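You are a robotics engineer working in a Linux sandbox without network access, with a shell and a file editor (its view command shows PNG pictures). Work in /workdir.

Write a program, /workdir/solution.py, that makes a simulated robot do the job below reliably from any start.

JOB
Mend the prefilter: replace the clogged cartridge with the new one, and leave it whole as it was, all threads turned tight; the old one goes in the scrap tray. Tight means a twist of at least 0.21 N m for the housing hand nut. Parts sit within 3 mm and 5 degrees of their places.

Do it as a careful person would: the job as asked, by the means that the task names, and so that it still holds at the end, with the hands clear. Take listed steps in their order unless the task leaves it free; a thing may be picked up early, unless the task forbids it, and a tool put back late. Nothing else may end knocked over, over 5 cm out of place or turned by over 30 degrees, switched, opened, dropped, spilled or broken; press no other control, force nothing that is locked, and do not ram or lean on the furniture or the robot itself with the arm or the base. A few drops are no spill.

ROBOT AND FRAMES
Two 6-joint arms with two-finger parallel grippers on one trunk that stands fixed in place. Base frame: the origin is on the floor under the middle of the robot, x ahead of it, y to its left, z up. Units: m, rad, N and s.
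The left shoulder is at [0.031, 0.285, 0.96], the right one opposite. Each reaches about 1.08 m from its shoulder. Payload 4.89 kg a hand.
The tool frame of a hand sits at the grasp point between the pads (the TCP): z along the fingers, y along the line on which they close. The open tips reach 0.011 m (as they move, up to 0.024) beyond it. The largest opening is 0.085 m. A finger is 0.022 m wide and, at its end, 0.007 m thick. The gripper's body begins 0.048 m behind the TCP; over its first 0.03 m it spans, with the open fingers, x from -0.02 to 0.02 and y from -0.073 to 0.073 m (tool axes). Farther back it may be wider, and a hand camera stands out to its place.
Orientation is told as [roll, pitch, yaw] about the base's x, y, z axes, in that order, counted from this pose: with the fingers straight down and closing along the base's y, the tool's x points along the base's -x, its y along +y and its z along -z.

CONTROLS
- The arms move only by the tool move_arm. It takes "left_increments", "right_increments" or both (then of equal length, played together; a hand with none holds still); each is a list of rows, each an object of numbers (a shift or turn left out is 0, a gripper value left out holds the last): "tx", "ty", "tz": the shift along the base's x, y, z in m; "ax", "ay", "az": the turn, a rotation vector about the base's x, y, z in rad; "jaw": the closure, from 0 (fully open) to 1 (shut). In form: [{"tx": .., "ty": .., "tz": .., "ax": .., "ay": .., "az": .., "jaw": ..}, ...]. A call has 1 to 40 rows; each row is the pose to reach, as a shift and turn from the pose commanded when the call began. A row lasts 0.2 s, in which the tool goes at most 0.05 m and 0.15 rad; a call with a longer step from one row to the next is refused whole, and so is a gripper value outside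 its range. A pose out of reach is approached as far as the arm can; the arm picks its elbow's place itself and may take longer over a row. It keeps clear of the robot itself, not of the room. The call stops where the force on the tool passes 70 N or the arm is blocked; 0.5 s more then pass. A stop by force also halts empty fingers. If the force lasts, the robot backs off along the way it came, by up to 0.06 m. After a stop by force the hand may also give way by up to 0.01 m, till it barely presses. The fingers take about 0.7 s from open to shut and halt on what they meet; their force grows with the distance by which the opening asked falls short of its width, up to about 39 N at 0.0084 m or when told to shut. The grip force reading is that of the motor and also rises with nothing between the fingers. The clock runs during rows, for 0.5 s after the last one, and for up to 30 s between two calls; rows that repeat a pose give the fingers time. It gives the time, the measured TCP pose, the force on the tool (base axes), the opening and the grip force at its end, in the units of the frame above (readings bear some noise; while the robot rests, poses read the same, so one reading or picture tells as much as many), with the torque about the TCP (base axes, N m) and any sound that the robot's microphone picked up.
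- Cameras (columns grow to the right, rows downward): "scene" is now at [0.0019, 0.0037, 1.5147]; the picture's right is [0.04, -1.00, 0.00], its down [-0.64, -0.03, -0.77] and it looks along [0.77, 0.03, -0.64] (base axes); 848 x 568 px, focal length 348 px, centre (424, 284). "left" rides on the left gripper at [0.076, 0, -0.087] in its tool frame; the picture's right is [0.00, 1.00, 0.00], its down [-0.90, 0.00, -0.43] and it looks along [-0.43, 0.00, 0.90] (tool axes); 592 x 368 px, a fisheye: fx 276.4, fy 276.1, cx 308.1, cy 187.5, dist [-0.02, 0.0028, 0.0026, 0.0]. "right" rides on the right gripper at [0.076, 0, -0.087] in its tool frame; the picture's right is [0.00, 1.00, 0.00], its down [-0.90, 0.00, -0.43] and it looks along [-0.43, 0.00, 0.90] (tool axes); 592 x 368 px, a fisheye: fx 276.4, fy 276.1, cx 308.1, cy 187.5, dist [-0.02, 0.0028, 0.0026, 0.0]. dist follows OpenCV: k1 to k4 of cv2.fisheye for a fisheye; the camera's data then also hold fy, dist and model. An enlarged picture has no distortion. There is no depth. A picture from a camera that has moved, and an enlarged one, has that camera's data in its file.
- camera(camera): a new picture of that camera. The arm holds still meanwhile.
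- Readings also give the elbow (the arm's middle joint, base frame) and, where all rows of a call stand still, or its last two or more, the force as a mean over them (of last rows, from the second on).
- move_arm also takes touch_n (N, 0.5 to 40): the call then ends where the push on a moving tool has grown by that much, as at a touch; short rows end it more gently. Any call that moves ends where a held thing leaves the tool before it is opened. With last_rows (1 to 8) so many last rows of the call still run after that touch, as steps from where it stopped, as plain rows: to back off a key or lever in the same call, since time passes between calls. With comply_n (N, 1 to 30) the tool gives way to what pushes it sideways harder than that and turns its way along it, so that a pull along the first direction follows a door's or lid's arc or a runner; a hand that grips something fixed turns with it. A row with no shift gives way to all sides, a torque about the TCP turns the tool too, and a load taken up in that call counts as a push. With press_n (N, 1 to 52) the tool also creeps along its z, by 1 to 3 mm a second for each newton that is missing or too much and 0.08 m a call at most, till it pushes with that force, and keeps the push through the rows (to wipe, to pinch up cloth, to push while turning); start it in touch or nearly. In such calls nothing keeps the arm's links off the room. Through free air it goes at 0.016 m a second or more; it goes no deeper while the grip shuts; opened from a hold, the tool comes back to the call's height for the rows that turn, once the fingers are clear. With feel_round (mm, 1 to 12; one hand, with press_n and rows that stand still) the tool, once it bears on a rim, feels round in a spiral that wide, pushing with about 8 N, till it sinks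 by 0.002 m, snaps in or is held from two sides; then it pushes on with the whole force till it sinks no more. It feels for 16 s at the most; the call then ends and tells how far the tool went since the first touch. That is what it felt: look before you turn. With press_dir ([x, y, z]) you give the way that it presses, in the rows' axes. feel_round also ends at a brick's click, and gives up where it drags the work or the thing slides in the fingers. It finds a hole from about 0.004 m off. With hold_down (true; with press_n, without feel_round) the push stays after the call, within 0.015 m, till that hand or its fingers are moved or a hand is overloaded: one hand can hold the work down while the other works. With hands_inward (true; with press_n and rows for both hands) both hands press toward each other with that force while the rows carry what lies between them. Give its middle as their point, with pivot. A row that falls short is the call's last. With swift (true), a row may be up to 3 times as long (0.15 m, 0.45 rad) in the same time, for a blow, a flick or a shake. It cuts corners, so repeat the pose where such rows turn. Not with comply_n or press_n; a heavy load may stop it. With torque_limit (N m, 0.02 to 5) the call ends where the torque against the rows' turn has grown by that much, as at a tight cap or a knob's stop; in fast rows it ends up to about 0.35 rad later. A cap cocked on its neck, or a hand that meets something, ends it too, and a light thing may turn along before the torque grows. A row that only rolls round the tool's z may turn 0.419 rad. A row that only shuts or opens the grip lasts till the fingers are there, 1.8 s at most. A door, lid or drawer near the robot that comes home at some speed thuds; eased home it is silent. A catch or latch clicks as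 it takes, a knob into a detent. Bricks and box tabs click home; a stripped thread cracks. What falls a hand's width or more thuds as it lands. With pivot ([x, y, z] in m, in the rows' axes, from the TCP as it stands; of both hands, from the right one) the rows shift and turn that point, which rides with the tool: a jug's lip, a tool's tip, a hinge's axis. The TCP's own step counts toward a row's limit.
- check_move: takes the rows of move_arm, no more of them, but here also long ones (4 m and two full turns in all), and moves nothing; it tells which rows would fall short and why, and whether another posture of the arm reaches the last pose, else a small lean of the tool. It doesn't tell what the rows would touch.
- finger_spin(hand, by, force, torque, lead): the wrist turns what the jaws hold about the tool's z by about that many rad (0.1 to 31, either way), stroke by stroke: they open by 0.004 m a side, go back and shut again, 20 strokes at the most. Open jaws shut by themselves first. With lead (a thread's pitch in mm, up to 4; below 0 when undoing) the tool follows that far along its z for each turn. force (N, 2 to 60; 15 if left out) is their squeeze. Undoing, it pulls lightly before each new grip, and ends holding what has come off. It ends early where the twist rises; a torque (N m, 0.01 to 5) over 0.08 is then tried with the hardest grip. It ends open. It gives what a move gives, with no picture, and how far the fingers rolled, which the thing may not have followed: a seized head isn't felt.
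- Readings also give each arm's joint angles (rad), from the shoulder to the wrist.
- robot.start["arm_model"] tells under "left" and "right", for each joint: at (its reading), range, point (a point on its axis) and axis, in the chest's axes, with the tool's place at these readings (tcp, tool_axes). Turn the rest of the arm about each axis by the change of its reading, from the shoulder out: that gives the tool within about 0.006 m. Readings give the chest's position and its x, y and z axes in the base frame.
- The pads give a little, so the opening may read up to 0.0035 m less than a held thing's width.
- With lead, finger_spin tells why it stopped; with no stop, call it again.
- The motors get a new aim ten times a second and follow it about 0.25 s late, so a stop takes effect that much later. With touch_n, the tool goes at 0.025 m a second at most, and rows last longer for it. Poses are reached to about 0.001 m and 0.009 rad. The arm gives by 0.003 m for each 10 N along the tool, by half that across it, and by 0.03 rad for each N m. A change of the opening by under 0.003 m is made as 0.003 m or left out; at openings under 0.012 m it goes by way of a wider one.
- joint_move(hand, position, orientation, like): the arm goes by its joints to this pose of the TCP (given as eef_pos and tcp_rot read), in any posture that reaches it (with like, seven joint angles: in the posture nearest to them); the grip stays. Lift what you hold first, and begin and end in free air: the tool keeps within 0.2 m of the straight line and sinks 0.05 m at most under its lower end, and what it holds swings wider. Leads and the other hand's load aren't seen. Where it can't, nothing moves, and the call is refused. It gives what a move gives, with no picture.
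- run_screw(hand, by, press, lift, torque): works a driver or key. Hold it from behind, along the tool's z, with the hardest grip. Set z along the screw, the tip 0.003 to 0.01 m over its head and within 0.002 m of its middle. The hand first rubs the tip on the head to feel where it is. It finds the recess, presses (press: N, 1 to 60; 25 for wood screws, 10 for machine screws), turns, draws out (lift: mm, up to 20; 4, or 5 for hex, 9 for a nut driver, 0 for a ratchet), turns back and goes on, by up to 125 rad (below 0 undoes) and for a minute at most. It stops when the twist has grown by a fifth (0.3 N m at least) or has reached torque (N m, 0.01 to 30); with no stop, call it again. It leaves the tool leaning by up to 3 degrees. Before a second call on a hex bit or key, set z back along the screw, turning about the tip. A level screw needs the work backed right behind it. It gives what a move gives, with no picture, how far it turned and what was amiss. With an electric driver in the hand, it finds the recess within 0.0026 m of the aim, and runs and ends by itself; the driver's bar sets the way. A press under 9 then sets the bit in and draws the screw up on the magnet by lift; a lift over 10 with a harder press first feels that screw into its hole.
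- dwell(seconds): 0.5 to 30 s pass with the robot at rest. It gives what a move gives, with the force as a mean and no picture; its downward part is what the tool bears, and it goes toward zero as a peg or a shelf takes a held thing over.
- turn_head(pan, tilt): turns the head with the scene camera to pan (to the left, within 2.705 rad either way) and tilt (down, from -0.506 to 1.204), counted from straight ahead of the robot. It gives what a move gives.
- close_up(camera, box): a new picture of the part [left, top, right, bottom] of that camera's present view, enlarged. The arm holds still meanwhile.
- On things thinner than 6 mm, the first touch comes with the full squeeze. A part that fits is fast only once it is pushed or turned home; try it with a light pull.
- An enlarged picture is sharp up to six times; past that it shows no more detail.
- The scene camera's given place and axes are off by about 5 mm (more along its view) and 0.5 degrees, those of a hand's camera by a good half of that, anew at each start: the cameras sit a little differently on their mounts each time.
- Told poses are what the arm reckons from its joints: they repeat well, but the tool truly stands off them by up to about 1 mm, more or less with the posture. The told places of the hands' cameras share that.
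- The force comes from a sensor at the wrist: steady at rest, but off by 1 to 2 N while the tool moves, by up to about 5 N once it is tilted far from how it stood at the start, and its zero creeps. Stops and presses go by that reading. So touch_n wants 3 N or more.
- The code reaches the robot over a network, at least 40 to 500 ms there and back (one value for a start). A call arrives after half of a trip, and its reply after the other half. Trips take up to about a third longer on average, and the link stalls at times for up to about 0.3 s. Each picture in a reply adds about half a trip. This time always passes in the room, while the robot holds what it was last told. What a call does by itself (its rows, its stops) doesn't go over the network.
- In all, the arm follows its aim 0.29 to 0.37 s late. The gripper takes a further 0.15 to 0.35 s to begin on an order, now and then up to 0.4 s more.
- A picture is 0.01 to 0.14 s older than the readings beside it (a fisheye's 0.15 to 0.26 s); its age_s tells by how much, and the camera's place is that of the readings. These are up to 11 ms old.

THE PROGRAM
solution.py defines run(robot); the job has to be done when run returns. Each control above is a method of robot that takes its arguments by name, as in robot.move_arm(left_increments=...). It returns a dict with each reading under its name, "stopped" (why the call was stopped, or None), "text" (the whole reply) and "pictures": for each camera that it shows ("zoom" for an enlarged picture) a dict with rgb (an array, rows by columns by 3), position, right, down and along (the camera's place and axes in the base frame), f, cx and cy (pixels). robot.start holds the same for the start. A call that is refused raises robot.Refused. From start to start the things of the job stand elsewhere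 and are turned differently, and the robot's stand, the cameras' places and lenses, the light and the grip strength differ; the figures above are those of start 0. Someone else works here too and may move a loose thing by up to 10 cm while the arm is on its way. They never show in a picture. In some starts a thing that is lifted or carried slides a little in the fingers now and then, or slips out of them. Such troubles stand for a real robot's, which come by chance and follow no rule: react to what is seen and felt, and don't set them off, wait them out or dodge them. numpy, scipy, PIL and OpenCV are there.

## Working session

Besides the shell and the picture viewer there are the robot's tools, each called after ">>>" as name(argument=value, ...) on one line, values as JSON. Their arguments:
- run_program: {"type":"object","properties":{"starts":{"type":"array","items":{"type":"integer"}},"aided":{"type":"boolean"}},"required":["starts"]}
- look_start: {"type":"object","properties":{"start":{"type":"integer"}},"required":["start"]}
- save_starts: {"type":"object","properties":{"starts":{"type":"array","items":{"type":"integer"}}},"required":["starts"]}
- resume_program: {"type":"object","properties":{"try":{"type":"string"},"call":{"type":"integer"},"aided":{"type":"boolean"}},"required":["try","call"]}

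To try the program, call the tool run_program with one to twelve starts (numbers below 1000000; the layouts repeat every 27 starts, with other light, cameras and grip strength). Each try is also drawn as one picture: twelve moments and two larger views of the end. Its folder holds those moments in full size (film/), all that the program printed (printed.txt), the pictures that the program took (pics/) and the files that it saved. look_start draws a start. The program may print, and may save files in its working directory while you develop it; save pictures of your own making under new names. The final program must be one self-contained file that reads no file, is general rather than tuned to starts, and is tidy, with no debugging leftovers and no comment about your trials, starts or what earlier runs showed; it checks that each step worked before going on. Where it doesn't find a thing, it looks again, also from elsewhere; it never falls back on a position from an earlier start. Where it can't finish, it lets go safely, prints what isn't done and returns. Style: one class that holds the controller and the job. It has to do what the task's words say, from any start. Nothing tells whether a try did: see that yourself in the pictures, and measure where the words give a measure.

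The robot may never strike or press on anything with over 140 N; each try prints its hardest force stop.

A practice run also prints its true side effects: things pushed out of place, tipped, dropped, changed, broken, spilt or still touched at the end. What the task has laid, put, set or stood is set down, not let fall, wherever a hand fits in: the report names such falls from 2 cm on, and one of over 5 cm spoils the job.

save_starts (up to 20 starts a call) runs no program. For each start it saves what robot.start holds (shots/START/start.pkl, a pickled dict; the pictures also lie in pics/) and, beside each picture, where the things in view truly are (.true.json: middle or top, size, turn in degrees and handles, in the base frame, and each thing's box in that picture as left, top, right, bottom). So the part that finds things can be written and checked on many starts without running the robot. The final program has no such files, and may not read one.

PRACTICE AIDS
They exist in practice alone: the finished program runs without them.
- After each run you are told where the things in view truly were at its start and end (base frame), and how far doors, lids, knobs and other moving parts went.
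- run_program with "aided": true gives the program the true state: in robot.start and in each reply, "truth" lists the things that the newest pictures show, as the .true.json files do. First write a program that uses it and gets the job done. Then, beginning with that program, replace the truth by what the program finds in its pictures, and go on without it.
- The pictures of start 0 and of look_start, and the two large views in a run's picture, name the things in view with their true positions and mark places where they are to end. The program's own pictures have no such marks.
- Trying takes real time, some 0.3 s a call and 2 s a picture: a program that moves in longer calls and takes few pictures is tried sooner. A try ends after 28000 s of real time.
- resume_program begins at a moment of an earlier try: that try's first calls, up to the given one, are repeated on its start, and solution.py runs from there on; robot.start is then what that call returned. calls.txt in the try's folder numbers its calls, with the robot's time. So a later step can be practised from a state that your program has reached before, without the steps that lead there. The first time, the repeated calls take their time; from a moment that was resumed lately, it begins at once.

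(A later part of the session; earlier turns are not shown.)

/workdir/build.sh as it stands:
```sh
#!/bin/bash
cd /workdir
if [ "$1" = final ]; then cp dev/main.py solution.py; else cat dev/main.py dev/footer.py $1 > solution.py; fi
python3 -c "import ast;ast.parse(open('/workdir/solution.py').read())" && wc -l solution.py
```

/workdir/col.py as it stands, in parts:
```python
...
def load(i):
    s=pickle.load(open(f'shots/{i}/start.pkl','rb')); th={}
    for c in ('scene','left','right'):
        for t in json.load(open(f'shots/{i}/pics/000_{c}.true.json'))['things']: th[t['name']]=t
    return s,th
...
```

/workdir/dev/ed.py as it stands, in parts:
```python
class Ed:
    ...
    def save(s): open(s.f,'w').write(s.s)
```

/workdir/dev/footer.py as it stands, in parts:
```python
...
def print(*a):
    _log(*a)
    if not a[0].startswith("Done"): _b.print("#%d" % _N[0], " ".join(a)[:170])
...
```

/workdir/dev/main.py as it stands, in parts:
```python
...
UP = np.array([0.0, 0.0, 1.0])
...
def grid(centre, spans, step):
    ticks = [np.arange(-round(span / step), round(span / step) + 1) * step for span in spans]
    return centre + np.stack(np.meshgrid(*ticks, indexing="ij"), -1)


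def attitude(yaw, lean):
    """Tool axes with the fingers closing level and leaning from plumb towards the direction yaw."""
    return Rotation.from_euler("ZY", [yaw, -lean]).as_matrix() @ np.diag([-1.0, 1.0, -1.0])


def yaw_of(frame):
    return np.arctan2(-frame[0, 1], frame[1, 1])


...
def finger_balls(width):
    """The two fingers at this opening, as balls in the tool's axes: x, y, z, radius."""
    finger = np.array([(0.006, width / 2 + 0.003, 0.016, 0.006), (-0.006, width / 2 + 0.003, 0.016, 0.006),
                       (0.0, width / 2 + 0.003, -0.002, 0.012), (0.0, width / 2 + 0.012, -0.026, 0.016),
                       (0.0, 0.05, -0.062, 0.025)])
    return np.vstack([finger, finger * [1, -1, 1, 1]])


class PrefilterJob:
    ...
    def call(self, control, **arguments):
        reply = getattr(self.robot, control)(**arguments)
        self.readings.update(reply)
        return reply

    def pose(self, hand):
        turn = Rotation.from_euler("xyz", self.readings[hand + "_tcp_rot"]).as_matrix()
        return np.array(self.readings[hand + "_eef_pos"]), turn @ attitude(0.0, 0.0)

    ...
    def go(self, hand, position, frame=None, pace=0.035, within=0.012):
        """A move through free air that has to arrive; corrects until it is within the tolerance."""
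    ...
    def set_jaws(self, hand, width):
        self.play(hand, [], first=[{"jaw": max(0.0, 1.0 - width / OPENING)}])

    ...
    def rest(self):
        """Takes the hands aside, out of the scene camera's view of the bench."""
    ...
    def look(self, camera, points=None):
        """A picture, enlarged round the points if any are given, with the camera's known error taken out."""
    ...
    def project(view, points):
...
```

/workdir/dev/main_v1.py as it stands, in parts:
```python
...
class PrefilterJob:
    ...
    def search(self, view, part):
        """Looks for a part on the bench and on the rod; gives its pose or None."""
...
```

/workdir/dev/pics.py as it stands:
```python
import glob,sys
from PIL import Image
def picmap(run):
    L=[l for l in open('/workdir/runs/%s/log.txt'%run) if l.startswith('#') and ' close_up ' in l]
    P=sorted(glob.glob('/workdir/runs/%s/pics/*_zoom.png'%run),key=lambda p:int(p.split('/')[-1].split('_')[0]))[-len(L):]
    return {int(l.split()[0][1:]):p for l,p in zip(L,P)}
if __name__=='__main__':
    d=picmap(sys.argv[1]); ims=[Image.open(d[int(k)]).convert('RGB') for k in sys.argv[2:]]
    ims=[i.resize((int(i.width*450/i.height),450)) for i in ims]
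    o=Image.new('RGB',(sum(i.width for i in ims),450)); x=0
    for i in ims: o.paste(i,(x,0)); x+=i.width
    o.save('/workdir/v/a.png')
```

>>> run_program(starts=[40,41,42,43,44,45,46,47,48,49,50,51], aided=true)

```text
start 40: the program ran to its end; ended at 1348 s after 596 calls; force stops 0; side effects: none; picture: runs/046_start40/film.png
truly, at the start (base frame, m): new cartridge middle [0.832, -0.042, 0.772], turned 168.0 degrees; filter housing middle [0.85, 0.09, 0.813], turned -90.0 degrees; housing hand nut middle [0.85, 0.09, 0.861], turned -90.0 degrees; scrap tray inside top [0.827, 0.328, 0.744], turned 13.0 degrees
truly, at the end (base frame, m): new cartridge middle [0.832, -0.042, 0.772], turned 168.0 degrees; filter housing middle [0.85, 0.089, 0.813], turned -91.0 degrees; housing hand nut middle [0.911, 0.09, 0.752], turned -121.0 degrees; clogged cartridge middle [0.85, 0.09, 0.806], turned -90.0 degrees; scrap tray inside top [0.826, 0.331, 0.744], turned 13.0 degrees
#78 DROP th 32 r 78 side 1 x0 0.85 -> ([41.0, 66.0, 10.0], 0)
#111 DROP th -3 r 82 side 1 x0 0.85 -> ([34.0, 96.0, 16.0], 90)
#176 DROP th -12 r 18 side 1 x0 0.85 -> ([-13.0, 298.0, 20.0], 90)
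#242 DROP th 85 r 30 side 1 x0 0.85 -> ([25.0, 151.0, 10.0], 0)
#272 DROP th 8 r 50 side 1 x0 0.85 -> ([102.0, 145.0, 16.0], 90)
#324 trouble the hand nut has slipped out of the fingers
#427 DROP th 34 r 52 side 1 x0 0.85 -> ([94.0, 137.0, 11.0], 180)
#445 trouble the left camera does not find the hand nut where it should be
#477 DROP th 83 r 27 side 1 x0 0.85 -> ([61.0, -0.0, 13.0], 46)
#505 trouble the left camera does not find the hand nut where it should be
#531 trouble the left camera does not find the hand nut where it should be
#596 trouble the hand nut is not to be seen

start 41: the program ran to its end; ended at 361 s after 159 calls; force stops 0; side effects: none; picture: runs/046_start41/film.png
truly, at the start (base frame, m): new cartridge middle [0.705, -0.239, 0.772], turned -37.0 degrees; filter housing middle [0.8, -0.11, 0.813], turned -90.0 degrees; housing hand nut middle [0.8, -0.11, 0.861], turned -90.0 degrees; scrap tray inside top [0.804, 0.079, 0.744], turned -26.0 degrees
truly, at the end (base frame, m): new cartridge middle [0.705, -0.239, 0.772], turned -37.0 degrees; filter housing middle [0.8, -0.111, 0.813], turned -90.0 degrees; housing hand nut middle [0.81, -0.132, 0.864], turned -94.0 degrees; clogged cartridge middle [0.8, -0.11, 0.806], turned -90.0 degrees; scrap tray inside top [0.804, 0.079, 0.744], turned -26.0 degrees
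#76 DROP th 24 r 23 side -1 x0 0.80 -> ([10.0, -22.0, 124.0], 47)
#92 trouble the left camera does not find the hand nut where it should be
#159 trouble the hand nut is not to be seen

start 42: the program ran to its end; ended at 278 s after 126 calls; force stops 0; side effects: none; picture: runs/046_start42/film.png
truly, at the start (base frame, m): new cartridge middle [0.752, -0.152, 0.772], turned 68.0 degrees; filter housing middle [0.8, -0.01, 0.813], turned -90.0 degrees; housing hand nut middle [0.8, -0.01, 0.861], turned -90.0 degrees; scrap tray inside top [0.872, 0.15, 0.744], turned -12.0 degrees
truly, at the end (base frame, m): new cartridge middle [0.748, -0.156, 0.772], turned 72.0 degrees; filter housing middle [0.8, -0.01, 0.813], turned -90.0 degrees; housing hand nut middle [0.793, -0.126, 0.755], turned 13.0 degrees; scrap tray inside top [0.872, 0.15, 0.744], turned -12.0 degrees
#75 DROP th -4 r 66 side -1 x0 0.80 -> ([-6.0, -117.0, 16.0], 90)
#90 trouble the right hand meets something on its way down
#106 trouble the right hand meets something on its way down
#124 trouble the right hand meets something on its way down

start 43: the program ran to its end; ended at 851 s after 432 calls; force stops 0; side effects: none; picture: runs/046_start43/film.png
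truly, at the start (base frame, m): new cartridge middle [0.747, -0.24, 0.772], turned 170.0 degrees; filter housing middle [0.8, -0.06, 0.813], turned -90.0 degrees; housing hand nut middle [0.8, -0.06, 0.861], turned -90.0 degrees; scrap tray inside top [0.803, 0.159, 0.744], turned 2.0 degrees; scrap tray middle [0.803, 0.159, 0.755], turned -88.0 degrees
truly, at the end (base frame, m): new cartridge middle [0.747, -0.24, 0.772], turned 170.0 degrees; filter housing middle [0.8, -0.06, 0.813], turned -89.0 degrees; housing hand nut middle [0.769, 0.004, 0.754], turned 133.0 degrees; clogged cartridge middle [0.8, -0.06, 0.806], turned -90.0 degrees; scrap tray inside top [0.803, 0.159, 0.744], turned 2.0 degrees
#75 DROP th 45 r 38 side -1 x0 0.80 -> ([107.0, -275.0, 10.0], 0)
#99 trouble the hand nut has slipped out of the fingers
#125 trouble the hand nut has slipped out of the fingers
#154 DROP th 79 r 50 side -1 x0 0.80 -> ([52.0, -98.0, 13.0], 47)
#183 trouble the hand nut has slipped out of the fingers
#207 trouble the hand nut has slipped out of the fingers
#329 DROP th 102 r 63 side -1 x0 0.80 -> None
#358 trouble the hand nut has slipped out of the fingers
#432 trouble the hand nut is not to be seen

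start 44: the program ran to its end; ended at 373 s after 212 calls; force stops 0; side effects: none; picture: runs/046_start44/film.png
truly, at the start (base frame, m): new cartridge middle [0.908, -0.075, 0.772], turned -90.0 degrees; filter housing middle [0.85, 0.04, 0.813], turned -90.0 degrees; housing hand nut middle [0.85, 0.04, 0.861], turned -90.0 degrees; scrap tray inside top [0.859, 0.23, 0.744], turned -31.0 degrees; scrap tray middle [0.859, 0.23, 0.755], turned -121.0 degrees
truly, at the end (base frame, m): new cartridge middle [0.908, -0.075, 0.772], turned -90.0 degrees; filter housing middle [0.85, 0.04, 0.813], turned -90.0 degrees; housing hand nut middle [0.847, 0.066, 0.861], turned -87.0 degrees; clogged cartridge middle [0.85, 0.04, 0.806], turned -90.0 degrees; scrap tray inside top [0.859, 0.23, 0.744], turned -31.0 degrees
#78 DROP th -7 r 26 side 1 x0 0.85 -> ([-2.0, 26.0, 120.0], 0)
#146 trouble the hand nut is not to be seen
#212 trouble the hand nut is not to be seen

start 45: the program ran to its end; ended at 661 s after 317 calls; force stops 0; side effects: none; picture: runs/046_start45/film.png
truly, at the start (base frame, m): new cartridge middle [0.767, -0.284, 0.772], turned 14.0 degrees; filter housing middle [0.85, -0.06, 0.813], turned -90.0 degrees; housing hand nut middle [0.85, -0.06, 0.861], turned -90.0 degrees; scrap tray inside top [0.848, 0.098, 0.744], turned -7.0 degrees
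truly, at the end (base frame, m): new cartridge middle [0.766, -0.287, 0.772], turned 17.0 degrees; filter housing middle [0.85, -0.06, 0.813], turned -90.0 degrees; housing hand nut middle [0.873, -0.059, 0.861], turned -64.0 degrees; clogged cartridge middle [0.85, -0.06, 0.806], turned -90.0 degrees; scrap tray inside top [0.848, 0.098, 0.744], turned -7.0 degrees
#72 trouble the right arm falls 13 mm short
#101 DROP th 102 r 32 side -1 x0 0.85 -> ([88.0, -12.0, 9.0], 0)
#169 DROP th -7 r 46 side -1 x0 0.85 -> None
#296 DROP th 95 r 24 side -1 x0 0.85 -> ([23.0, 2.0, 121.0], 0)
#302 trouble the right camera does not find the hand nut where it should be
#309 trouble the right camera does not find the hand nut where it should be
#316 trouble the right camera does not find the hand nut where it should be

start 46: the program ran to its end; ended at 1010 s after 400 calls; force stops 0; side effects: none; picture: runs/046_start46/film.png
truly, at the start (base frame, m): new cartridge middle [0.793, -0.267, 0.772], turned -146.0 degrees; filter housing middle [0.8, -0.11, 0.813], turned -90.0 degrees; housing hand nut middle [0.8, -0.11, 0.861], turned -90.0 degrees; scrap tray inside top [0.743, 0.115, 0.744], turned 7.0 degrees; scrap tray middle [0.743, 0.115, 0.755], turned -83.0 degrees
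truly, at the end (base frame, m): new cartridge middle [0.793, -0.267, 0.772], turned -146.0 degrees; filter housing middle [0.8, -0.11, 0.813], turned -90.0 degrees; housing hand nut middle [0.906, -0.072, 0.749], turned 85.0 degrees; scrap tray inside top [0.743, 0.115, 0.744], turned 7.0 degrees
#76 DROP th 83 r 54 side -1 x0 0.80 -> None
#107 trouble the right arm falls 6 mm short
#110 Could not yet put the hand nut down: the right arm falls 62 mm short
#113 Could not yet put the hand nut down: the right arm falls 22 mm short
#198 DROP th 46 r 72 side -1 x0 0.80 -> ([101.0, -66.0, 12.0], 47)
#259 DROP th 43 r 65 side -1 x0 0.80 -> ([98.0, -129.0, 10.0], 180)
#345 DROP th 26 r 88 side -1 x0 0.80 -> ([106.0, 38.0, 9.0], 0)
#362 trouble the right hand meets something on its way down
#380 trouble the right hand meets something on its way down
#398 trouble the right hand meets something on its way down

start 47: the program ran to its end; ended at 845 s after 402 calls; force stops 0; side effects: none; picture: runs/046_start47/film.png
truly, at the start (base frame, m): new cartridge middle [0.843, -0.211, 0.772], turned -149.0 degrees; filter housing middle [0.85, -0.06, 0.813], turned -90.0 degrees; housing hand nut middle [0.85, -0.06, 0.861], turned -90.0 degrees; scrap tray inside top [0.838, 0.134, 0.744], turned -21.0 degrees; scrap tray middle [0.838, 0.134, 0.755], turned -111.0 degrees
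truly, at the end (base frame, m): new cartridge middle [0.843, -0.211, 0.772], turned -149.0 degrees; filter housing middle [0.85, -0.061, 0.813], turned -90.0 degrees; housing hand nut middle [0.876, -0.14, 0.749], turned -177.0 degrees; scrap tray inside top [0.838, 0.134, 0.744], turned -21.0 degrees
#75 DROP th 100 r 32 side -1 x0 0.85 -> ([90.0, -99.0, 10.0], 180)
#104 trouble the right arm falls 132 mm short
#202 DROP th 11 r 22 side -1 x0 0.85 -> None
#323 DROP th 25 r 82 side -1 x0 0.85 -> ([33.0, -75.0, 9.0], 0)
#348 trouble the hand nut is stuck
#374 trouble the hand nut is stuck
#400 trouble the hand nut is stuck

start 48: the program ran to its end; ended at 1114 s after 466 calls; force stops 0; side effects: none; picture: runs/046_start48/film.png
truly, at the start (base frame, m): new cartridge middle [0.887, -0.226, 0.772], turned -26.0 degrees; filter housing middle [0.85, 0.04, 0.813], turned -90.0 degrees; housing hand nut middle [0.85, 0.04, 0.861], turned -90.0 degrees; scrap tray inside top [0.795, 0.281, 0.744], turned 7.0 degrees; scrap tray middle [0.795, 0.281, 0.755], turned -83.0 degrees
truly, at the end (base frame, m): new cartridge middle [0.887, -0.226, 0.772], turned -26.0 degrees; filter housing middle [0.85, 0.04, 0.813], turned -90.0 degrees; housing hand nut middle [0.85, 0.167, 0.749], turned -20.0 degrees; scrap tray inside top [0.795, 0.281, 0.744], turned 7.0 degrees
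#79 DROP th 92 r 40 side 1 x0 0.85 -> ([22.0, 98.0, 10.0], 180)
#173 DROP th 29 r 9 side 1 x0 0.85 -> ([62.0, 251.0, 12.0], 47)
#270 trouble no grip gets at the hand nut
#369 trouble no grip gets at the hand nut
#457 trouble the left arm falls 27 mm short

start 49: the program ran to its end; ended at 328 s after 153 calls; force stops 0; side effects: none; picture: runs/046_start49/film.png
truly, at the start (base frame, m): new cartridge middle [0.883, -0.163, 0.772], turned 112.0 degrees; filter housing middle [0.75, -0.06, 0.813], turned -90.0 degrees; housing hand nut middle [0.75, -0.06, 0.861], turned -90.0 degrees; scrap tray inside top [0.757, 0.188, 0.744], turned 18.0 degrees; scrap tray middle [0.757, 0.188, 0.755], turned -72.0 degrees
truly, at the end (base frame, m): new cartridge middle [0.886, -0.162, 0.772], turned 112.0 degrees; filter housing middle [0.75, -0.06, 0.813], turned -90.0 degrees; housing hand nut middle [0.841, -0.233, 0.755], turned -150.0 degrees; scrap tray inside top [0.757, 0.188, 0.744], turned 18.0 degrees
#75 DROP th 45 r 12 side -1 x0 0.75 -> ([-7.0, -162.0, 10.0], 180)
#119 trouble the right hand meets something on its way down
#135 trouble the right hand meets something on its way down
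#151 trouble the right hand meets something on its way down

start 50: the program ran to its end; ended at 572 s after 289 calls; force stops 0; side effects: none; picture: runs/046_start50/film.png
truly, at the start (base frame, m): new cartridge middle [0.792, -0.212, 0.772], turned -87.0 degrees; filter housing middle [0.85, -0.06, 0.813], turned -90.0 degrees; housing hand nut middle [0.85, -0.06, 0.861], turned -90.0 degrees; scrap tray inside top [0.8, 0.13, 0.744], turned -12.0 degrees
truly, at the end (base frame, m): new cartridge middle [0.792, -0.212, 0.772], turned -87.0 degrees; filter housing middle [0.85, -0.059, 0.813], turned -90.0 degrees; housing hand nut middle [0.824, -0.251, 0.755], turned 46.0 degrees; scrap tray inside top [0.8, 0.13, 0.744], turned -12.0 degrees
#78 DROP th 11 r 28 side -1 x0 0.85 -> None
#167 DROP th 47 r 40 side -1 x0 0.85 -> ([13.0, -262.0, 9.0], 0)
#196 DROP th 7 r 67 side -1 x0 0.85 -> ([-26.0, -191.0, 15.0], 90)
#224 trouble the right hand meets something on its way down
#256 trouble the right hand meets something on its way down
#287 trouble the right camera does not find the hand nut where it should be

start 51: the program ran to its end; ended at 701 s after 309 calls; force stops 0; side effects: none; picture: runs/046_start51/film.png
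truly, at the start (base frame, m): new cartridge middle [0.817, -0.151, 0.772], turned 129.0 degrees; filter housing middle [0.8, -0.01, 0.813], turned -90.0 degrees; housing hand nut middle [0.8, -0.01, 0.861], turned -90.0 degrees; scrap tray inside top [0.773, 0.22, 0.744], turned -27.0 degrees; scrap tray middle [0.773, 0.22, 0.755], turned -117.0 degrees
truly, at the end (base frame, m): new cartridge middle [0.817, -0.151, 0.772], turned 129.0 degrees; filter housing middle [0.799, -0.01, 0.813], turned -90.0 degrees; housing hand nut middle [0.854, -0.006, 0.749], turned -85.0 degrees; scrap tray inside top [0.773, 0.22, 0.744], turned -27.0 degrees
#76 DROP th 99 r 50 side -1 x0 0.80 -> ([87.0, 180.0, 12.0], 47)
#131 DROP th 82 r 33 side 1 x0 0.80 -> ([127.0, -46.0, 10.0], 180)
#243 DROP th 98 r 57 side -1 x0 0.80 -> ([55.0, 3.0, 9.0], 0)
#266 trouble the left hand meets something on its way down
#280 trouble the right camera does not find the hand nut where it should be
#305 trouble the left hand meets something on its way down
```

```bash
cd /workdir && ./build.sh final && cat dev/seg.sh && python3 - <<'E'
from PIL import Image, ImageDraw
import glob,json,sys
sys.path.insert(0,'dev'); import numpy as np, main as M
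from pics import picmap
ends={40:(0.911,0.09,0.752),41:(0.81,-0.132,0.864),42:(0.793,-0.126,0.755),43:(0.769,0.004,0.754),44:(0.847,0.066,0.861),45:(0.873,-0.059,0.861),46:(0.906,-0.072,0.749),47:(0.876,-0.14,0.749),48:(0.85,0.167,0.749),49:(0.841,-0.233,0.755),50:(0.824,-0.251,0.755),51:(0.854,-0.006,0.749)}
o=Image.new('RGB',(400*4,330*3))
for n,(s,p) in enumerate(ends.items()):
    P=sorted(glob.glob('runs/046_start%d/pics/*_zoom.json'%s),key=lambda p:int(p.split('/')[-1].split('_')[0]))
    for j in P[::-1]:
        v=json.load(open(j))
        if v['position'][2]>1.4 and v['f']<1500: break
    v={k:np.array(x) if isinstance(x,list) else x for k,x in v.items()}
    u=M.PrefilterJob.project(v,np.array(p))
    i=Image.open(j[:-4]+'png').convert('RGB').crop((int(u[0]-100),int(u[1]-82),int(u[0]+100),int(u[1]+83))).resize((400,330),Image.LANCZOS)
    ImageDraw.Draw(i).text((3,3),str(s),fill=(255,255,0)); o.paste(i,(400*(n%4),330*(n//4)))
o.save('v/ends.png')
E
```

```text
1219 solution.py
#!/bin/bash
# seg.sh run from to [width]
awk -v a=$2 -v b=$3 '/^#/{n=substr($1,2)+0} n>=a&&n<=b' /workdir/runs/$1/log.txt | grep -v "  match\|close_up\|  tray " | sed -E 's/ STOP stopped in row [0-9]+ \([a-z]+ hand\): / STOP /; s/the force on the tool changed by as much.*/touch/' | cut -c1-${4:-190}
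```

View /workdir/v/ends.png

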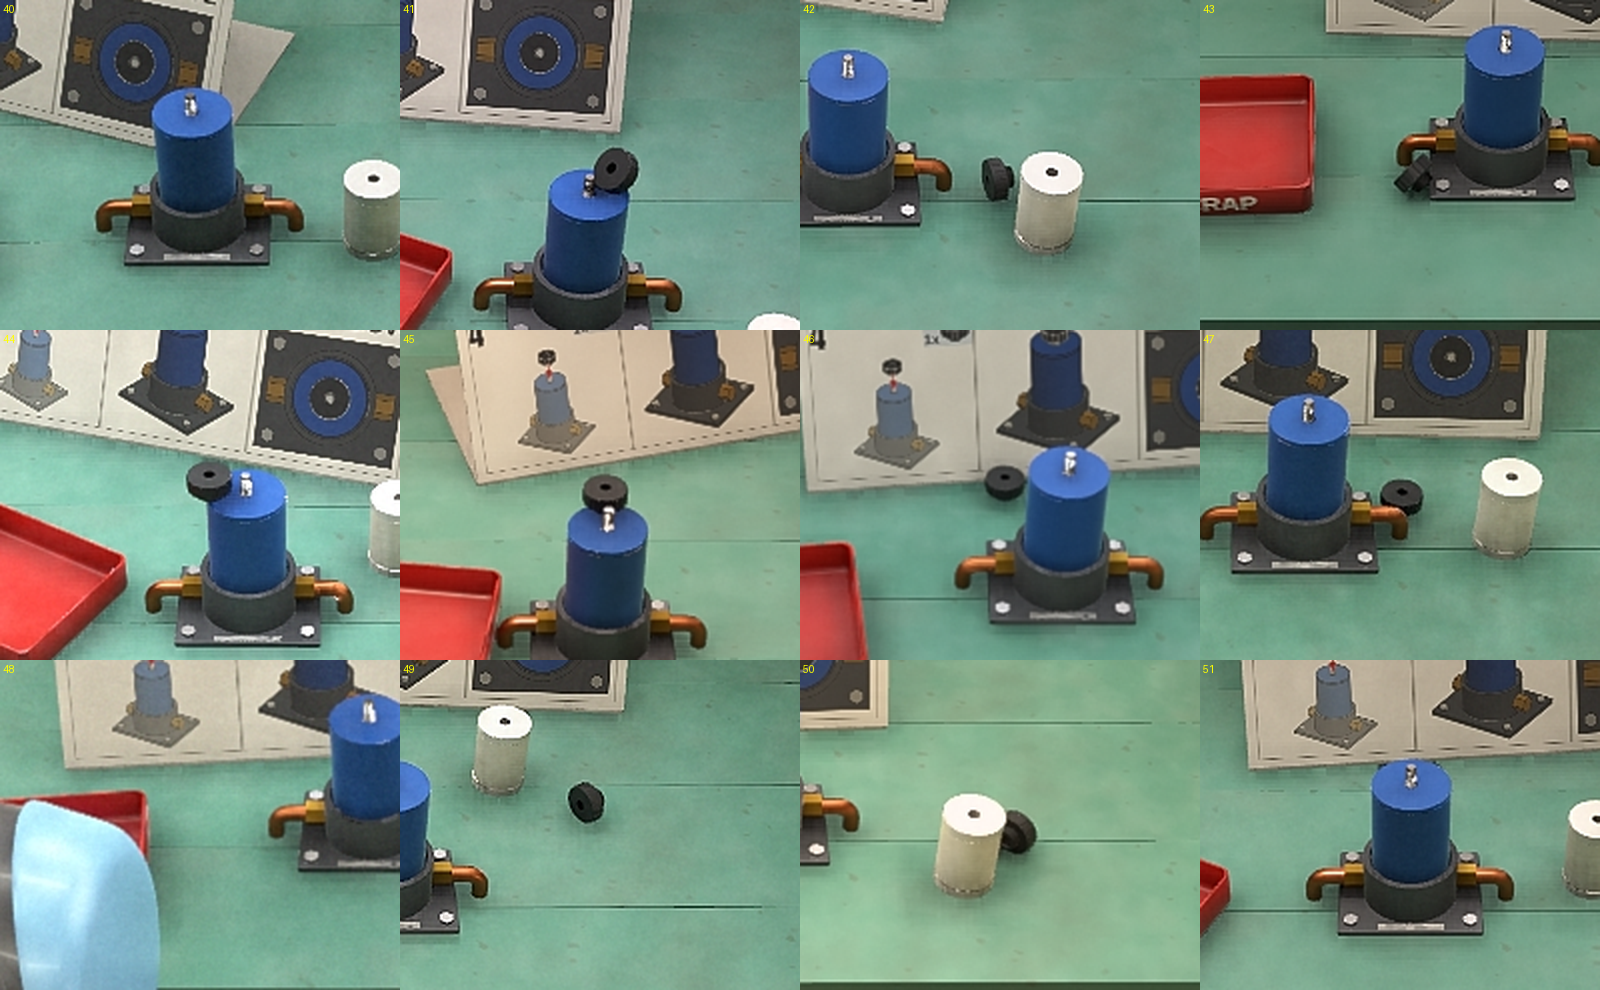

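```bash
cd /workdir && echo 49; dev/seg.sh 046_start49 113 119 170; echo 46; dev/seg.sh 046_start46 356 362 170; dev/seg.sh 046_start46 103 116 150; echo 47; dev/seg.sh 046_start47 342 348 170;  dev/seg.sh 046_start47 99 104 150; echo 51; dev/seg.sh 046_start51 260 266 170; echo 45;  dev/seg.sh 046_start45 69 72 150
```

```text
49
     fit new cartridge [0.8858, -0.1617, 0.8045] axis [0.0, 0.0] q 0.74 moved [-2.3, 0.6, 0.0] ERR [2.8, 1.3, 0.5] tilt 0
#114 236.2 approach>hover>set_jaws R p[0.5094,-0.3899,1.1201] r[0.004,0.002,-0.005] F[0.8,-0.2,0.2] Tz0.03 w0.0511
#115 239.6 hover>travel>go R p[0.8399,-0.2232,0.9232] r[-0.004,-0.262,-1.037] F[-0.4,0.6,0.5] Tz0.02 w0.0511
#116 244.9 hover>descend>feel_to R p[0.8399,-0.2243,0.813] r[-0.004,-0.262,-1.037] F[0.1,0.8,0.4] Tz0.01 w0.0511
     fit hand nut [0.8361, -0.2242, 0.7552] axis [-0.503, 0.864] q 0.83 moved [-2.8, -1.6, -1.3] ERR [-4.9, 8.8, -20.8] tilt 90
#118 250.7 stand_up>approach>go R p[0.8369,-0.2264,0.813] r[0.0,-0.253,-1.047] F[-0.2,0.9,0.7] Tz0.01 w0.0511
#119 252.9 approach>descend>feel_to R p[0.8365,-0.2252,0.7825] r[0.003,-0.253,-1.047] F[-1.0,0.4,2.3] Tz0.05 w0.0511 STOP touch
trouble the right hand meets something on its way down
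46
     fit new cartridge [0.7935, -0.2671, 0.804] axis [0.0, 0.0] q 0.70 moved [2.4, -0.8, -0.0] ERR [0.5, -0.1, 0.0] tilt 0
#357 896.0 approach>hover>set_jaws R p[0.5097,-0.3897,1.1195] r[-0.005,0.002,0.004] F[-0.1,0.2,0.1] Tz-0.01 w0.0504
#358 900.7 hover>travel>go R p[0.9075,-0.0732,0.9231] r[0.002,-0.08,-0.209] F[0.3,-0.3,0.0] Tz0.0 w0.0504
#359 906.9 hover>descend>feel_to R p[0.9066,-0.0735,0.7992] r[0.002,-0.08,-0.209] F[0.5,-0.7,-0.2] Tz0.01 w0.0504
     fit hand nut [0.9058, -0.0725, 0.7592] axis [0.0, 0.0] q 0.81 moved [-2.2, 0.8, 0.2] ERR [-0.2, -0.5, 0.2] tilt 0
#361 910.3 stand_up>approach>go R p[0.9057,-0.0727,0.7993] r[0.002,-0.08,-0.209] F[-0.1,-0.4,0.0] Tz0.0 w0.0504
#362 912.7 approach>descend>feel_to R p[0.9042,-0.071,0.773] r[0.004,-0.08,-0.209] F[0.0,0.2,-0.5] Tz-0.01 w0.0504 STOP touch
trouble the right hand meets something on its way down
#103 272.5 carry>descend>feel_to R p[0.8279,-0.3835,0.8013] r[-0.005,-0.653,2.412] F[-0.8,0.2,-0.4] Tz-0.02 w0.0295
     fit hand nut [0.8117, -0.3692, 0.787] axis [-0.724, 0.652] q 0.69 moved [1.3, -1.5, 1.0] ERR [-6.3, 4.8, -25.0] tilt 90
     fit hand nut [0.8118, -0.3698, 0.7914] axis [-0.743, 0.669] q 0.56 moved [2.0, -1.3, 5.5] ERR [-6.2, 4.2, -20.6] tilt 90
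     fit hand nut [0.8097, -0.3661, 0.7886] axis [-0.74, 0.667] q 0.50 moved [-1.4, 0.9, 2.7] ERR [-8.3, 7.9, -23.4] tilt 90
     fit hand nut [0.7976, -0.3588, 0.7871] axis [-0.743, 0.669] q 0.46 moved [-11.5, 10.4, 1.2] ERR [-20.4, 15.2, -24.9] tilt 90
     fit hand nut [0.8179, -0.372, 0.7894] axis [-0.701, 0.633] q 0.37 moved [6.1, -5.7, 3.5] ERR [-0.1, 2.0, -22.6] tilt 90
#105 278.9 set_down>line_up>go R p[0.8263,-0.383,0.7895] r[-0.01,-0.805,2.413] F[-0.8,0.5,-0.9] Tz0.01 w0.0295 ['right hand out of reach,approached as
#106 280.2 set_down>line_up>go R p[0.8256,-0.3832,0.7894] r[-0.009,-0.805,2.413] F[-0.6,0.6,-0.4] Tz0.02 w0.0295 ['right hand out of reach,approached 
#107 281.5 set_down>line_up>go R p[0.8245,-0.3829,0.7885] r[-0.01,-0.817,2.407] F[-0.4,0.1,-1.1] Tz0.0 w0.0295 ['right hand out of reach,approached as
trouble the right arm falls 6 mm short
#108 283.5 put_away>rise>go R p[0.8224,-0.3827,0.8265] r[-0.014,-0.814,2.407] F[-0.7,0.7,-1.3] Tz0.0 w0.0295 ['right hand out of reach,approached as f
#109 285.2 put_away>rise>go R p[0.8211,-0.3818,0.8424] r[-0.021,-0.806,2.412] F[-0.7,0.7,-0.8] Tz-0.01 w0.0295 ['right hand out of reach,approached as
#110 286.9 put_away>rise>go R p[0.8197,-0.3824,0.8611] r[-0.023,-0.805,2.412] F[-0.8,0.3,-1.3] Tz-0.04 w0.0295 ['right hand out of reach,approached as
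Could not yet put the hand nut down: the right arm falls 62 mm short
#111 288.6 put_away>rise>go R p[0.8182,-0.382,0.8781] r[-0.028,-0.8,2.412] F[-1.1,0.1,-1.3] Tz-0.08 w0.0295 ['right hand out of reach,approached as fa
#112 290.0 put_away>rise>go R p[0.8168,-0.3819,0.8931] r[-0.031,-0.794,2.412] F[-0.6,0.7,-1.4] Tz0.0 w0.0295 ['right hand out of reach,approached as f
#113 291.4 put_away>rise>go R p[0.8155,-0.3819,0.9011] r[-0.033,-0.794,2.412] F[-1.3,0.3,-1.5] Tz-0.07 w0.0295 ['right hand out of reach,approached as
Could not yet put the hand nut down: the right arm falls 22 mm short
#114 298.3 let_go>put_away>feel_to R p[0.8162,-0.3817,0.7648] r[-0.031,-0.794,2.412] F[-0.5,0.6,0.6] Tz0.01 w0.0295 STOP touch
#115 299.9 let_go>set_jaws R p[0.8162,-0.3817,0.7648] r[-0.031,-0.794,2.412] F[-1.0,0.5,-0.5] Tz-0.01 w0.0455
#116 302.6 travel>rise>go R p[0.8144,-0.3812,0.9141] r[-0.033,-0.787,2.41] F[-0.3,0.6,-1.2] Tz0.02 w0.0455 ['right hand out of reach,approached as far
47
     fit hand nut [0.8835, -0.135, 0.7595] axis [0.0, 0.0] q 0.81 moved [0.0, 0.2, 0.2] ERR [0.5, 0.0, 0.5] tilt 0
#343 739.2 approach>go R p[0.8832,-0.1349,0.7701] r[0.009,0.0,-0.312] F[-1.0,0.4,5.1] Tz0.01 w0.0504
#344 740.6 approach>go R p[0.8838,-0.1331,0.7699] r[0.002,0.0,-0.314] F[-1.4,2.7,9.4] Tz0.03 w0.0512
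#345 741.9 approach>go R p[0.8837,-0.1345,0.7698] r[0.007,0.002,-0.313] F[-4.0,4.0,12.6] Tz0.1 w0.0512
#346 743.5 lift>set_jaws R p[0.885,-0.1345,0.7725] r[0.006,-0.005,-0.314] F[-0.3,3.9,15.7] Tz0.0 w0.0317
#347 745.0 lift>feel_to R p[0.8825,-0.1367,0.7756] r[-0.012,0.002,-0.316] F[0.4,0.6,-0.6] Tz-0.02 w0.0317
#348 746.5 lift>release>set_jaws R p[0.8825,-0.1368,0.7756] r[-0.012,0.002,-0.316] F[0.3,0.6,-0.1] Tz-0.02 w0.0509
trouble the hand nut is stuck
#99 215.2 lift>rise>go R p[0.9351,-0.1671,0.9235] r[0.007,-0.801,0.944] F[-2.4,-0.4,-1.8] Tz-0.2 w0.0296
#100 217.9 carry>travel>go R p[0.9323,-0.1671,0.9225] r[-0.007,-0.031,0.951] F[0.3,0.7,-0.2] Tz-0.03 w0.0296 ['right hand out of reach,approached as f
#101 220.7 carry>travel>go R p[0.9315,-0.1681,0.9223] r[0.007,-0.024,0.059] F[0.4,0.3,0.0] Tz0.0 w0.0296 ['right hand out of reach,approached as far a
#102 221.9 carry>travel>go R p[0.9272,-0.1766,0.9216] r[0.031,0.009,0.0] F[0.1,0.8,0.2] Tz-0.01 w0.0296 ['right hand out of reach,approached as far as
#103 223.0 carry>travel>go R p[0.9216,-0.1885,0.9215] r[0.061,0.056,-0.077] F[0.7,0.7,0.1] Tz0.02 w0.0296 ['right hand out of reach,approached as far 
#104 224.4 carry>travel>go R p[0.9135,-0.2045,0.9211] r[0.095,0.122,-0.183] F[0.9,1.6,-0.3] Tz0.03 w0.0296 ['right hand out of reach,approached as far
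trouble the right arm falls 132 mm short
51
     fit hand nut [0.9119, 0.4196, 0.7563] axis [-0.47, 0.881] q 0.45 moved [8.0, -3.2, 0.0] ERR [57.9, 425.6, -2.7] tilt 0
     fit hand nut [0.8521, -0.0036, 0.7403] axis [0.0, 0.0] q 0.30 moved [-3.8, 2.6, -0.0] ERR [-1.9, 2.4, -18.7] tilt 0
#262 582.2 rest>travel>go L p[0.5091,0.3899,1.1197] r[-0.004,-0.005,0.002] F[0.1,0.2,0.1] Tz-0.01 w0.0504
#263 584.3 drag_free>hover>set_jaws L p[0.5092,0.3898,1.1196] r[-0.002,-0.005,0.002] F[0.5,-0.1,-0.3] Tz0.0 w0.0504
#264 588.9 hover>travel>go L p[0.5096,0.3709,1.1199] r[-0.002,-0.004,1.71] F[0.4,0.3,-0.6] Tz-0.02 w0.0504
#265 593.4 hover>travel>go L p[0.8553,0.0049,0.9233] r[0.004,0.401,1.159] F[0.7,0.1,-0.6] Tz-0.06 w0.0504
#266 596.7 hover>descend>feel_to L p[0.855,0.0047,0.8694] r[0.007,0.401,1.159] F[0.1,0.3,0.5] Tz-0.04 w0.0504 STOP touch
trouble the left hand meets something on its way down
45
#69 154.7 lift>rise>go R p[0.8498,-0.0606,0.9234] r[0.0,0.0,2.974] F[-0.1,-0.3,0.2] Tz0.01 w0.0309
#70 156.2 travel>go R p[0.885,-0.056,0.9222] r[0.0,0.002,2.974] F[-0.1,-0.3,-0.1] Tz0.05 w0.0309 ['right hand out of reach,approached as far as the ar
#71 157.1 travel>go R p[0.8857,-0.0563,0.922] r[-0.002,0.004,2.974] F[-0.3,0.2,0.0] Tz0.06 w0.0309 ['right hand out of reach,approached as far as the 
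#72 158.0 travel>go R p[0.8868,-0.0563,0.9223] r[-0.004,0.007,2.974] F[-0.5,-0.2,0.3] Tz0.03 w0.0309 ['right hand out of reach,approached as far as th
trouble the right arm falls 13 mm short
```

```bash
cd /workdir && echo 48; dev/seg.sh 046_start48 173 460 150 | grep -E "lift>set_jaws|release|trouble" | cut -c1-130; dev/seg.sh 046_start48 452 457 150; echo 40; dev/seg.sh 046_start40 498 505 150
```

```text
48
trouble no grip gets at the hand nut
trouble no grip gets at the hand nut
#393 929.1 stand_up>lift>set_jaws L p[0.913,0.3051,0.7673] r[0.0,0.203,-0.955] F[0.7,-0.3,0.4] Tz0.01 w0.0295
#401 954.7 set_down>release>set_jaws L p[0.8528,0.1649,0.7672] r[-0.004,0.21,-0.73] F[0.4,0.2,0.9] Tz0.01 w0.0504
#420 1000.1 stand_up>lift>set_jaws L p[0.8481,0.1691,0.769] r[0.002,-0.158,-0.728] F[0.6,1.0,0.4] Tz-0.03 w0.0295
#429 1030.1 set_down>release>set_jaws L p[0.7949,0.1523,0.7665] r[-0.007,0.641,1.359] F[-1.0,1.5,-0.2] Tz0.08 w0.0508
#452 1080.5 lift>set_jaws L p[0.7937,0.145,0.7668] r[-0.004,0.005,-0.208] F[0.8,0.7,0.5] Tz-0.01 w0.0295
trouble the left arm falls 27 mm short
#452 1080.5 lift>set_jaws L p[0.7937,0.145,0.7668] r[-0.004,0.005,-0.208] F[0.8,0.7,0.5] Tz-0.01 w0.0295
#453 1082.2 lift>feel_to L p[0.7935,0.1451,0.782] r[-0.004,0.003,-0.208] F[1.1,0.4,-0.2] Tz-0.03 w0.0295
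#454 1085.9 lift>rise>go L p[0.7935,0.1452,0.9224] r[-0.004,0.005,-0.208] F[0.4,0.6,-0.5] Tz0.0 w0.0295
#455 1089.0 travel>go L p[0.889,0.0636,0.9227] r[0.0,-0.005,-0.208] F[1.1,0.5,0.2] Tz-0.01 w0.0295 ['left hand out of reach,approached as far as the a
#456 1090.1 travel>go L p[0.8898,0.0632,0.9227] r[0.0,-0.008,-0.206] F[1.1,1.0,0.2] Tz-0.01 w0.0295 ['left hand out of reach,approached as far as the 
#457 1091.2 travel>go L p[0.8899,0.0627,0.9226] r[-0.002,-0.008,-0.206] F[0.6,1.0,0.2] Tz-0.03 w0.0295 ['left hand out of reach,approached as far as t
trouble the left arm falls 27 mm short
40
     fit hand nut [0.9098, 0.0829, 0.7392] axis [0.0, 0.0] q 0.27 moved [-6.1, 4.5, 0.0] ERR [-1.2, -7.1, -33.8] tilt 46
     fit hand nut [0.8467, 0.1286, 0.7392] axis [0.0, 0.0] q 0.24 moved [8.8, -12.8, 0.0] ERR [-64.3, 38.6, -33.8] tilt 46
     fit hand nut [0.8438, 0.0278, 0.7392] axis [0.0, 0.0] q 0.27 moved [-3.1, 15.4, 0.0] ERR [-67.2, -62.2, -33.8] tilt 46
#501 1150.7 rest>travel>go L p[0.5097,0.3903,1.1196] r[-0.001,-0.007,0.002] F[-0.3,-0.8,-1.1] Tz0.0 w0.0509
#502 1152.3 drag_free>hover>set_jaws L p[0.5098,0.3903,1.1195] r[-0.001,-0.007,0.002] F[-0.2,-0.4,-0.9] Tz0.0 w0.0509
#503 1157.0 hover>travel>go L p[0.9082,0.0845,0.9226] r[-0.003,-0.075,-0.206] F[-0.4,-1.1,0.1] Tz0.03 w0.0509
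#504 1162.7 hover>descend>feel_to L p[0.9076,0.0851,0.8102] r[-0.003,-0.075,-0.206] F[0.1,-0.8,-0.9] Tz0.02 w0.0509
     fit hand nut [0.9035, 0.066, 0.7605] axis [-0.46, -0.556] q 0.32 moved [-3.1, -16.4, 2.1] ERR [-7.5, -24.0, -12.5] tilt 46
trouble the left camera does not find the hand nut where it should be
```

```bash
cd /workdir && python3 - <<'E'
import glob,re,numpy as np
for f in sorted(glob.glob('runs/*/log.txt')):
    L=open(f).read().split('\n'); base=None
    for i,l in enumerate(L):
        m=re.search(r'base (\[.*?\])',l)
        if m: base=np.array(eval(m[1]))
        if 'hand nut has slipped' in l and base is not None:
            p=L[i-1]; m=re.search(r' p(\[.*?\])',p)
            if not m: continue
            at=np.array(eval(m[1])); best=(0,None,None)
            for k in L[i+1:i+200]:
                if 'approach>' in k or k.startswith('Done') or 'hover>' in k: break
                m=re.search(r'fit hand nut (\[.*?\]) axis (\[.*?\]) q ([\d.]+)',k)
                if m and float(m[3])>best[0]: best=(float(m[3]),np.array(eval(m[1])),m[2])
            print(f[5:17],p.split()[2][-22:].ljust(22),'at',np.round((at-base)*1e3).astype(int),'moved',None if best[1] is None else np.round((best[1]-at)[:2]*1e3).astype(int),'z',None if best[1] is None else round((best[1]-base)[2]*1e3),best[0])
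E
```

```text
014_start5/l set_down>carry>go      at [-100    0   53] moved [-14   9] z 19 0.51
015_start20/ lift>rise>go           at [-100 -103  173] moved [ -79 -295] z 19 0.56
031_start124 carry>travel>go        at [  57 -129  182] moved [27 42] z 0 0.79
031_start134 carry>travel>go        at [  76 -316  182] moved [119 -30] z 0 0.8
038_start137 carry>descend>feel_to  at [-48 120  64] moved [-16  15] z 19 0.86
038_start146 carry>descend>feel_to  at [ 85 312 100] moved [59 53] z 19 0.83
040_start158 carry>travel>go        at [  7 -57 183] moved [ 227 -178] z 0 0.78
046_start40/ carry>travel>go        at [100 145 183] moved [-18 -74] z 19 0.64
046_start43/ travel>go              at [  19 -100  183] moved [-122    0] z 16 0.81
046_start43/ carry>travel>go        at [  44 -135  183] moved [  60 -158] z 19 0.85
046_start43/ carry>descend>feel_to  at [  64 -276   85] moved [-60 -54] z 19 0.82
046_start43/ travel>go              at [  10 -100  183] moved [-114   46] z 0 0.78
046_start43/ carry>descend>feel_to  at [-96  73  99] moved [129 -38] z 19 0.66
```

```bash
cd /workdir && cat > dev/x_hand.py <<'E'


def run(robot):
    import pickle
    job = PrefilterJob(robot)
    job.rest(); job.call("turn_head", pan=0.0, tilt=0.35)
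    out = []
    job.set_jaws("right", 0.051)
    for yaw in (0.0, 1.57, 2.7):
        job.go("right", np.array([0.62, -0.02, 1.28]), attitude(yaw, 0.0), within=0.2)
        job.look("scene")
        p, F = job.pose("right")
        v = job.look("scene", grid(p + 0.09 * UP, (0.0, 0.15, 0.15), 0.15)); v.pop("colours")
        out.append((p, F, v))
    pickle.dump(out, open("hand.pkl", "wb"))
E
./build.sh dev/x_hand.py
```

```text
1297 solution.py
```

>>> run_program(starts=[49], aided=true)

```text
start 49: the program ran to its end; ended at 19 s after 13 calls; force stops 0; side effects: none; picture: runs/047_start49/film.png
truly, at the start (base frame, m): new cartridge middle [0.883, -0.163, 0.772], turned 112.0 degrees; filter housing middle [0.75, -0.06, 0.813], turned -90.0 degrees; housing hand nut middle [0.75, -0.06, 0.861], turned -90.0 degrees; scrap tray inside top [0.757, 0.188, 0.744], turned 18.0 degrees; scrap tray middle [0.757, 0.188, 0.755], turned -72.0 degrees
truly, at the end (base frame, m): new cartridge middle [0.883, -0.163, 0.772], turned 112.0 degrees; filter housing middle [0.75, -0.06, 0.813], turned -90.0 degrees; housing hand nut middle [0.75, -0.06, 0.861], turned -90.0 degrees; scrap tray inside top [0.757, 0.188, 0.744], turned 18.0 degrees
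```

```bash
cd /workdir && ./build.sh final && cat > dev/t_hand.py <<'E'
import sys,pickle,glob; sys.path.insert(0,'/workdir/dev')
import numpy as np, cv2, main as M
D=pickle.load(open(sorted(glob.glob('/workdir/runs/*_start49/hand.pkl'))[-1],'rb'))
balls=M.hand_balls(0.051) if hasattr(M,'hand_balls') else np.array([*M.finger_balls(0.051),(0,0,-0.09,0.04),(0,0,-0.15,0.05),(0.08,0,-0.097,0.03),(0.045,0,-0.12,0.03)])
ims=[]
for p,F,v in D:
    im=np.clip(255*(v['rgb']/255.)**0.55,0,255).astype(np.uint8).copy()
    c=p+balls[:,:3]@F.T; px=M.PrefilterJob.project(v,c); r=balls[:,3]*v['f']/((c-v['position'])@v['along'])
    for a,b in zip(px,r): cv2.circle(im,tuple(int(x) for x in a),int(b),(255,0,0),1)
    h,w=im.shape[:2]; ims.append(cv2.resize(im[:,w//2-h//2:w//2+h//2],(640,640)))
    print(np.round(p,3),M.yaw_of(F))
cv2.imwrite('/workdir/v/hand.png',np.hstack(ims)[...,::-1])
E
python3 dev/t_hand.py
```

```text
1219 solution.py
[ 0.62 -0.02  1.28] -0.0
[ 0.62 -0.02  1.28] 1.5689879999960006
[ 0.62 -0.02  1.28] 2.7
```

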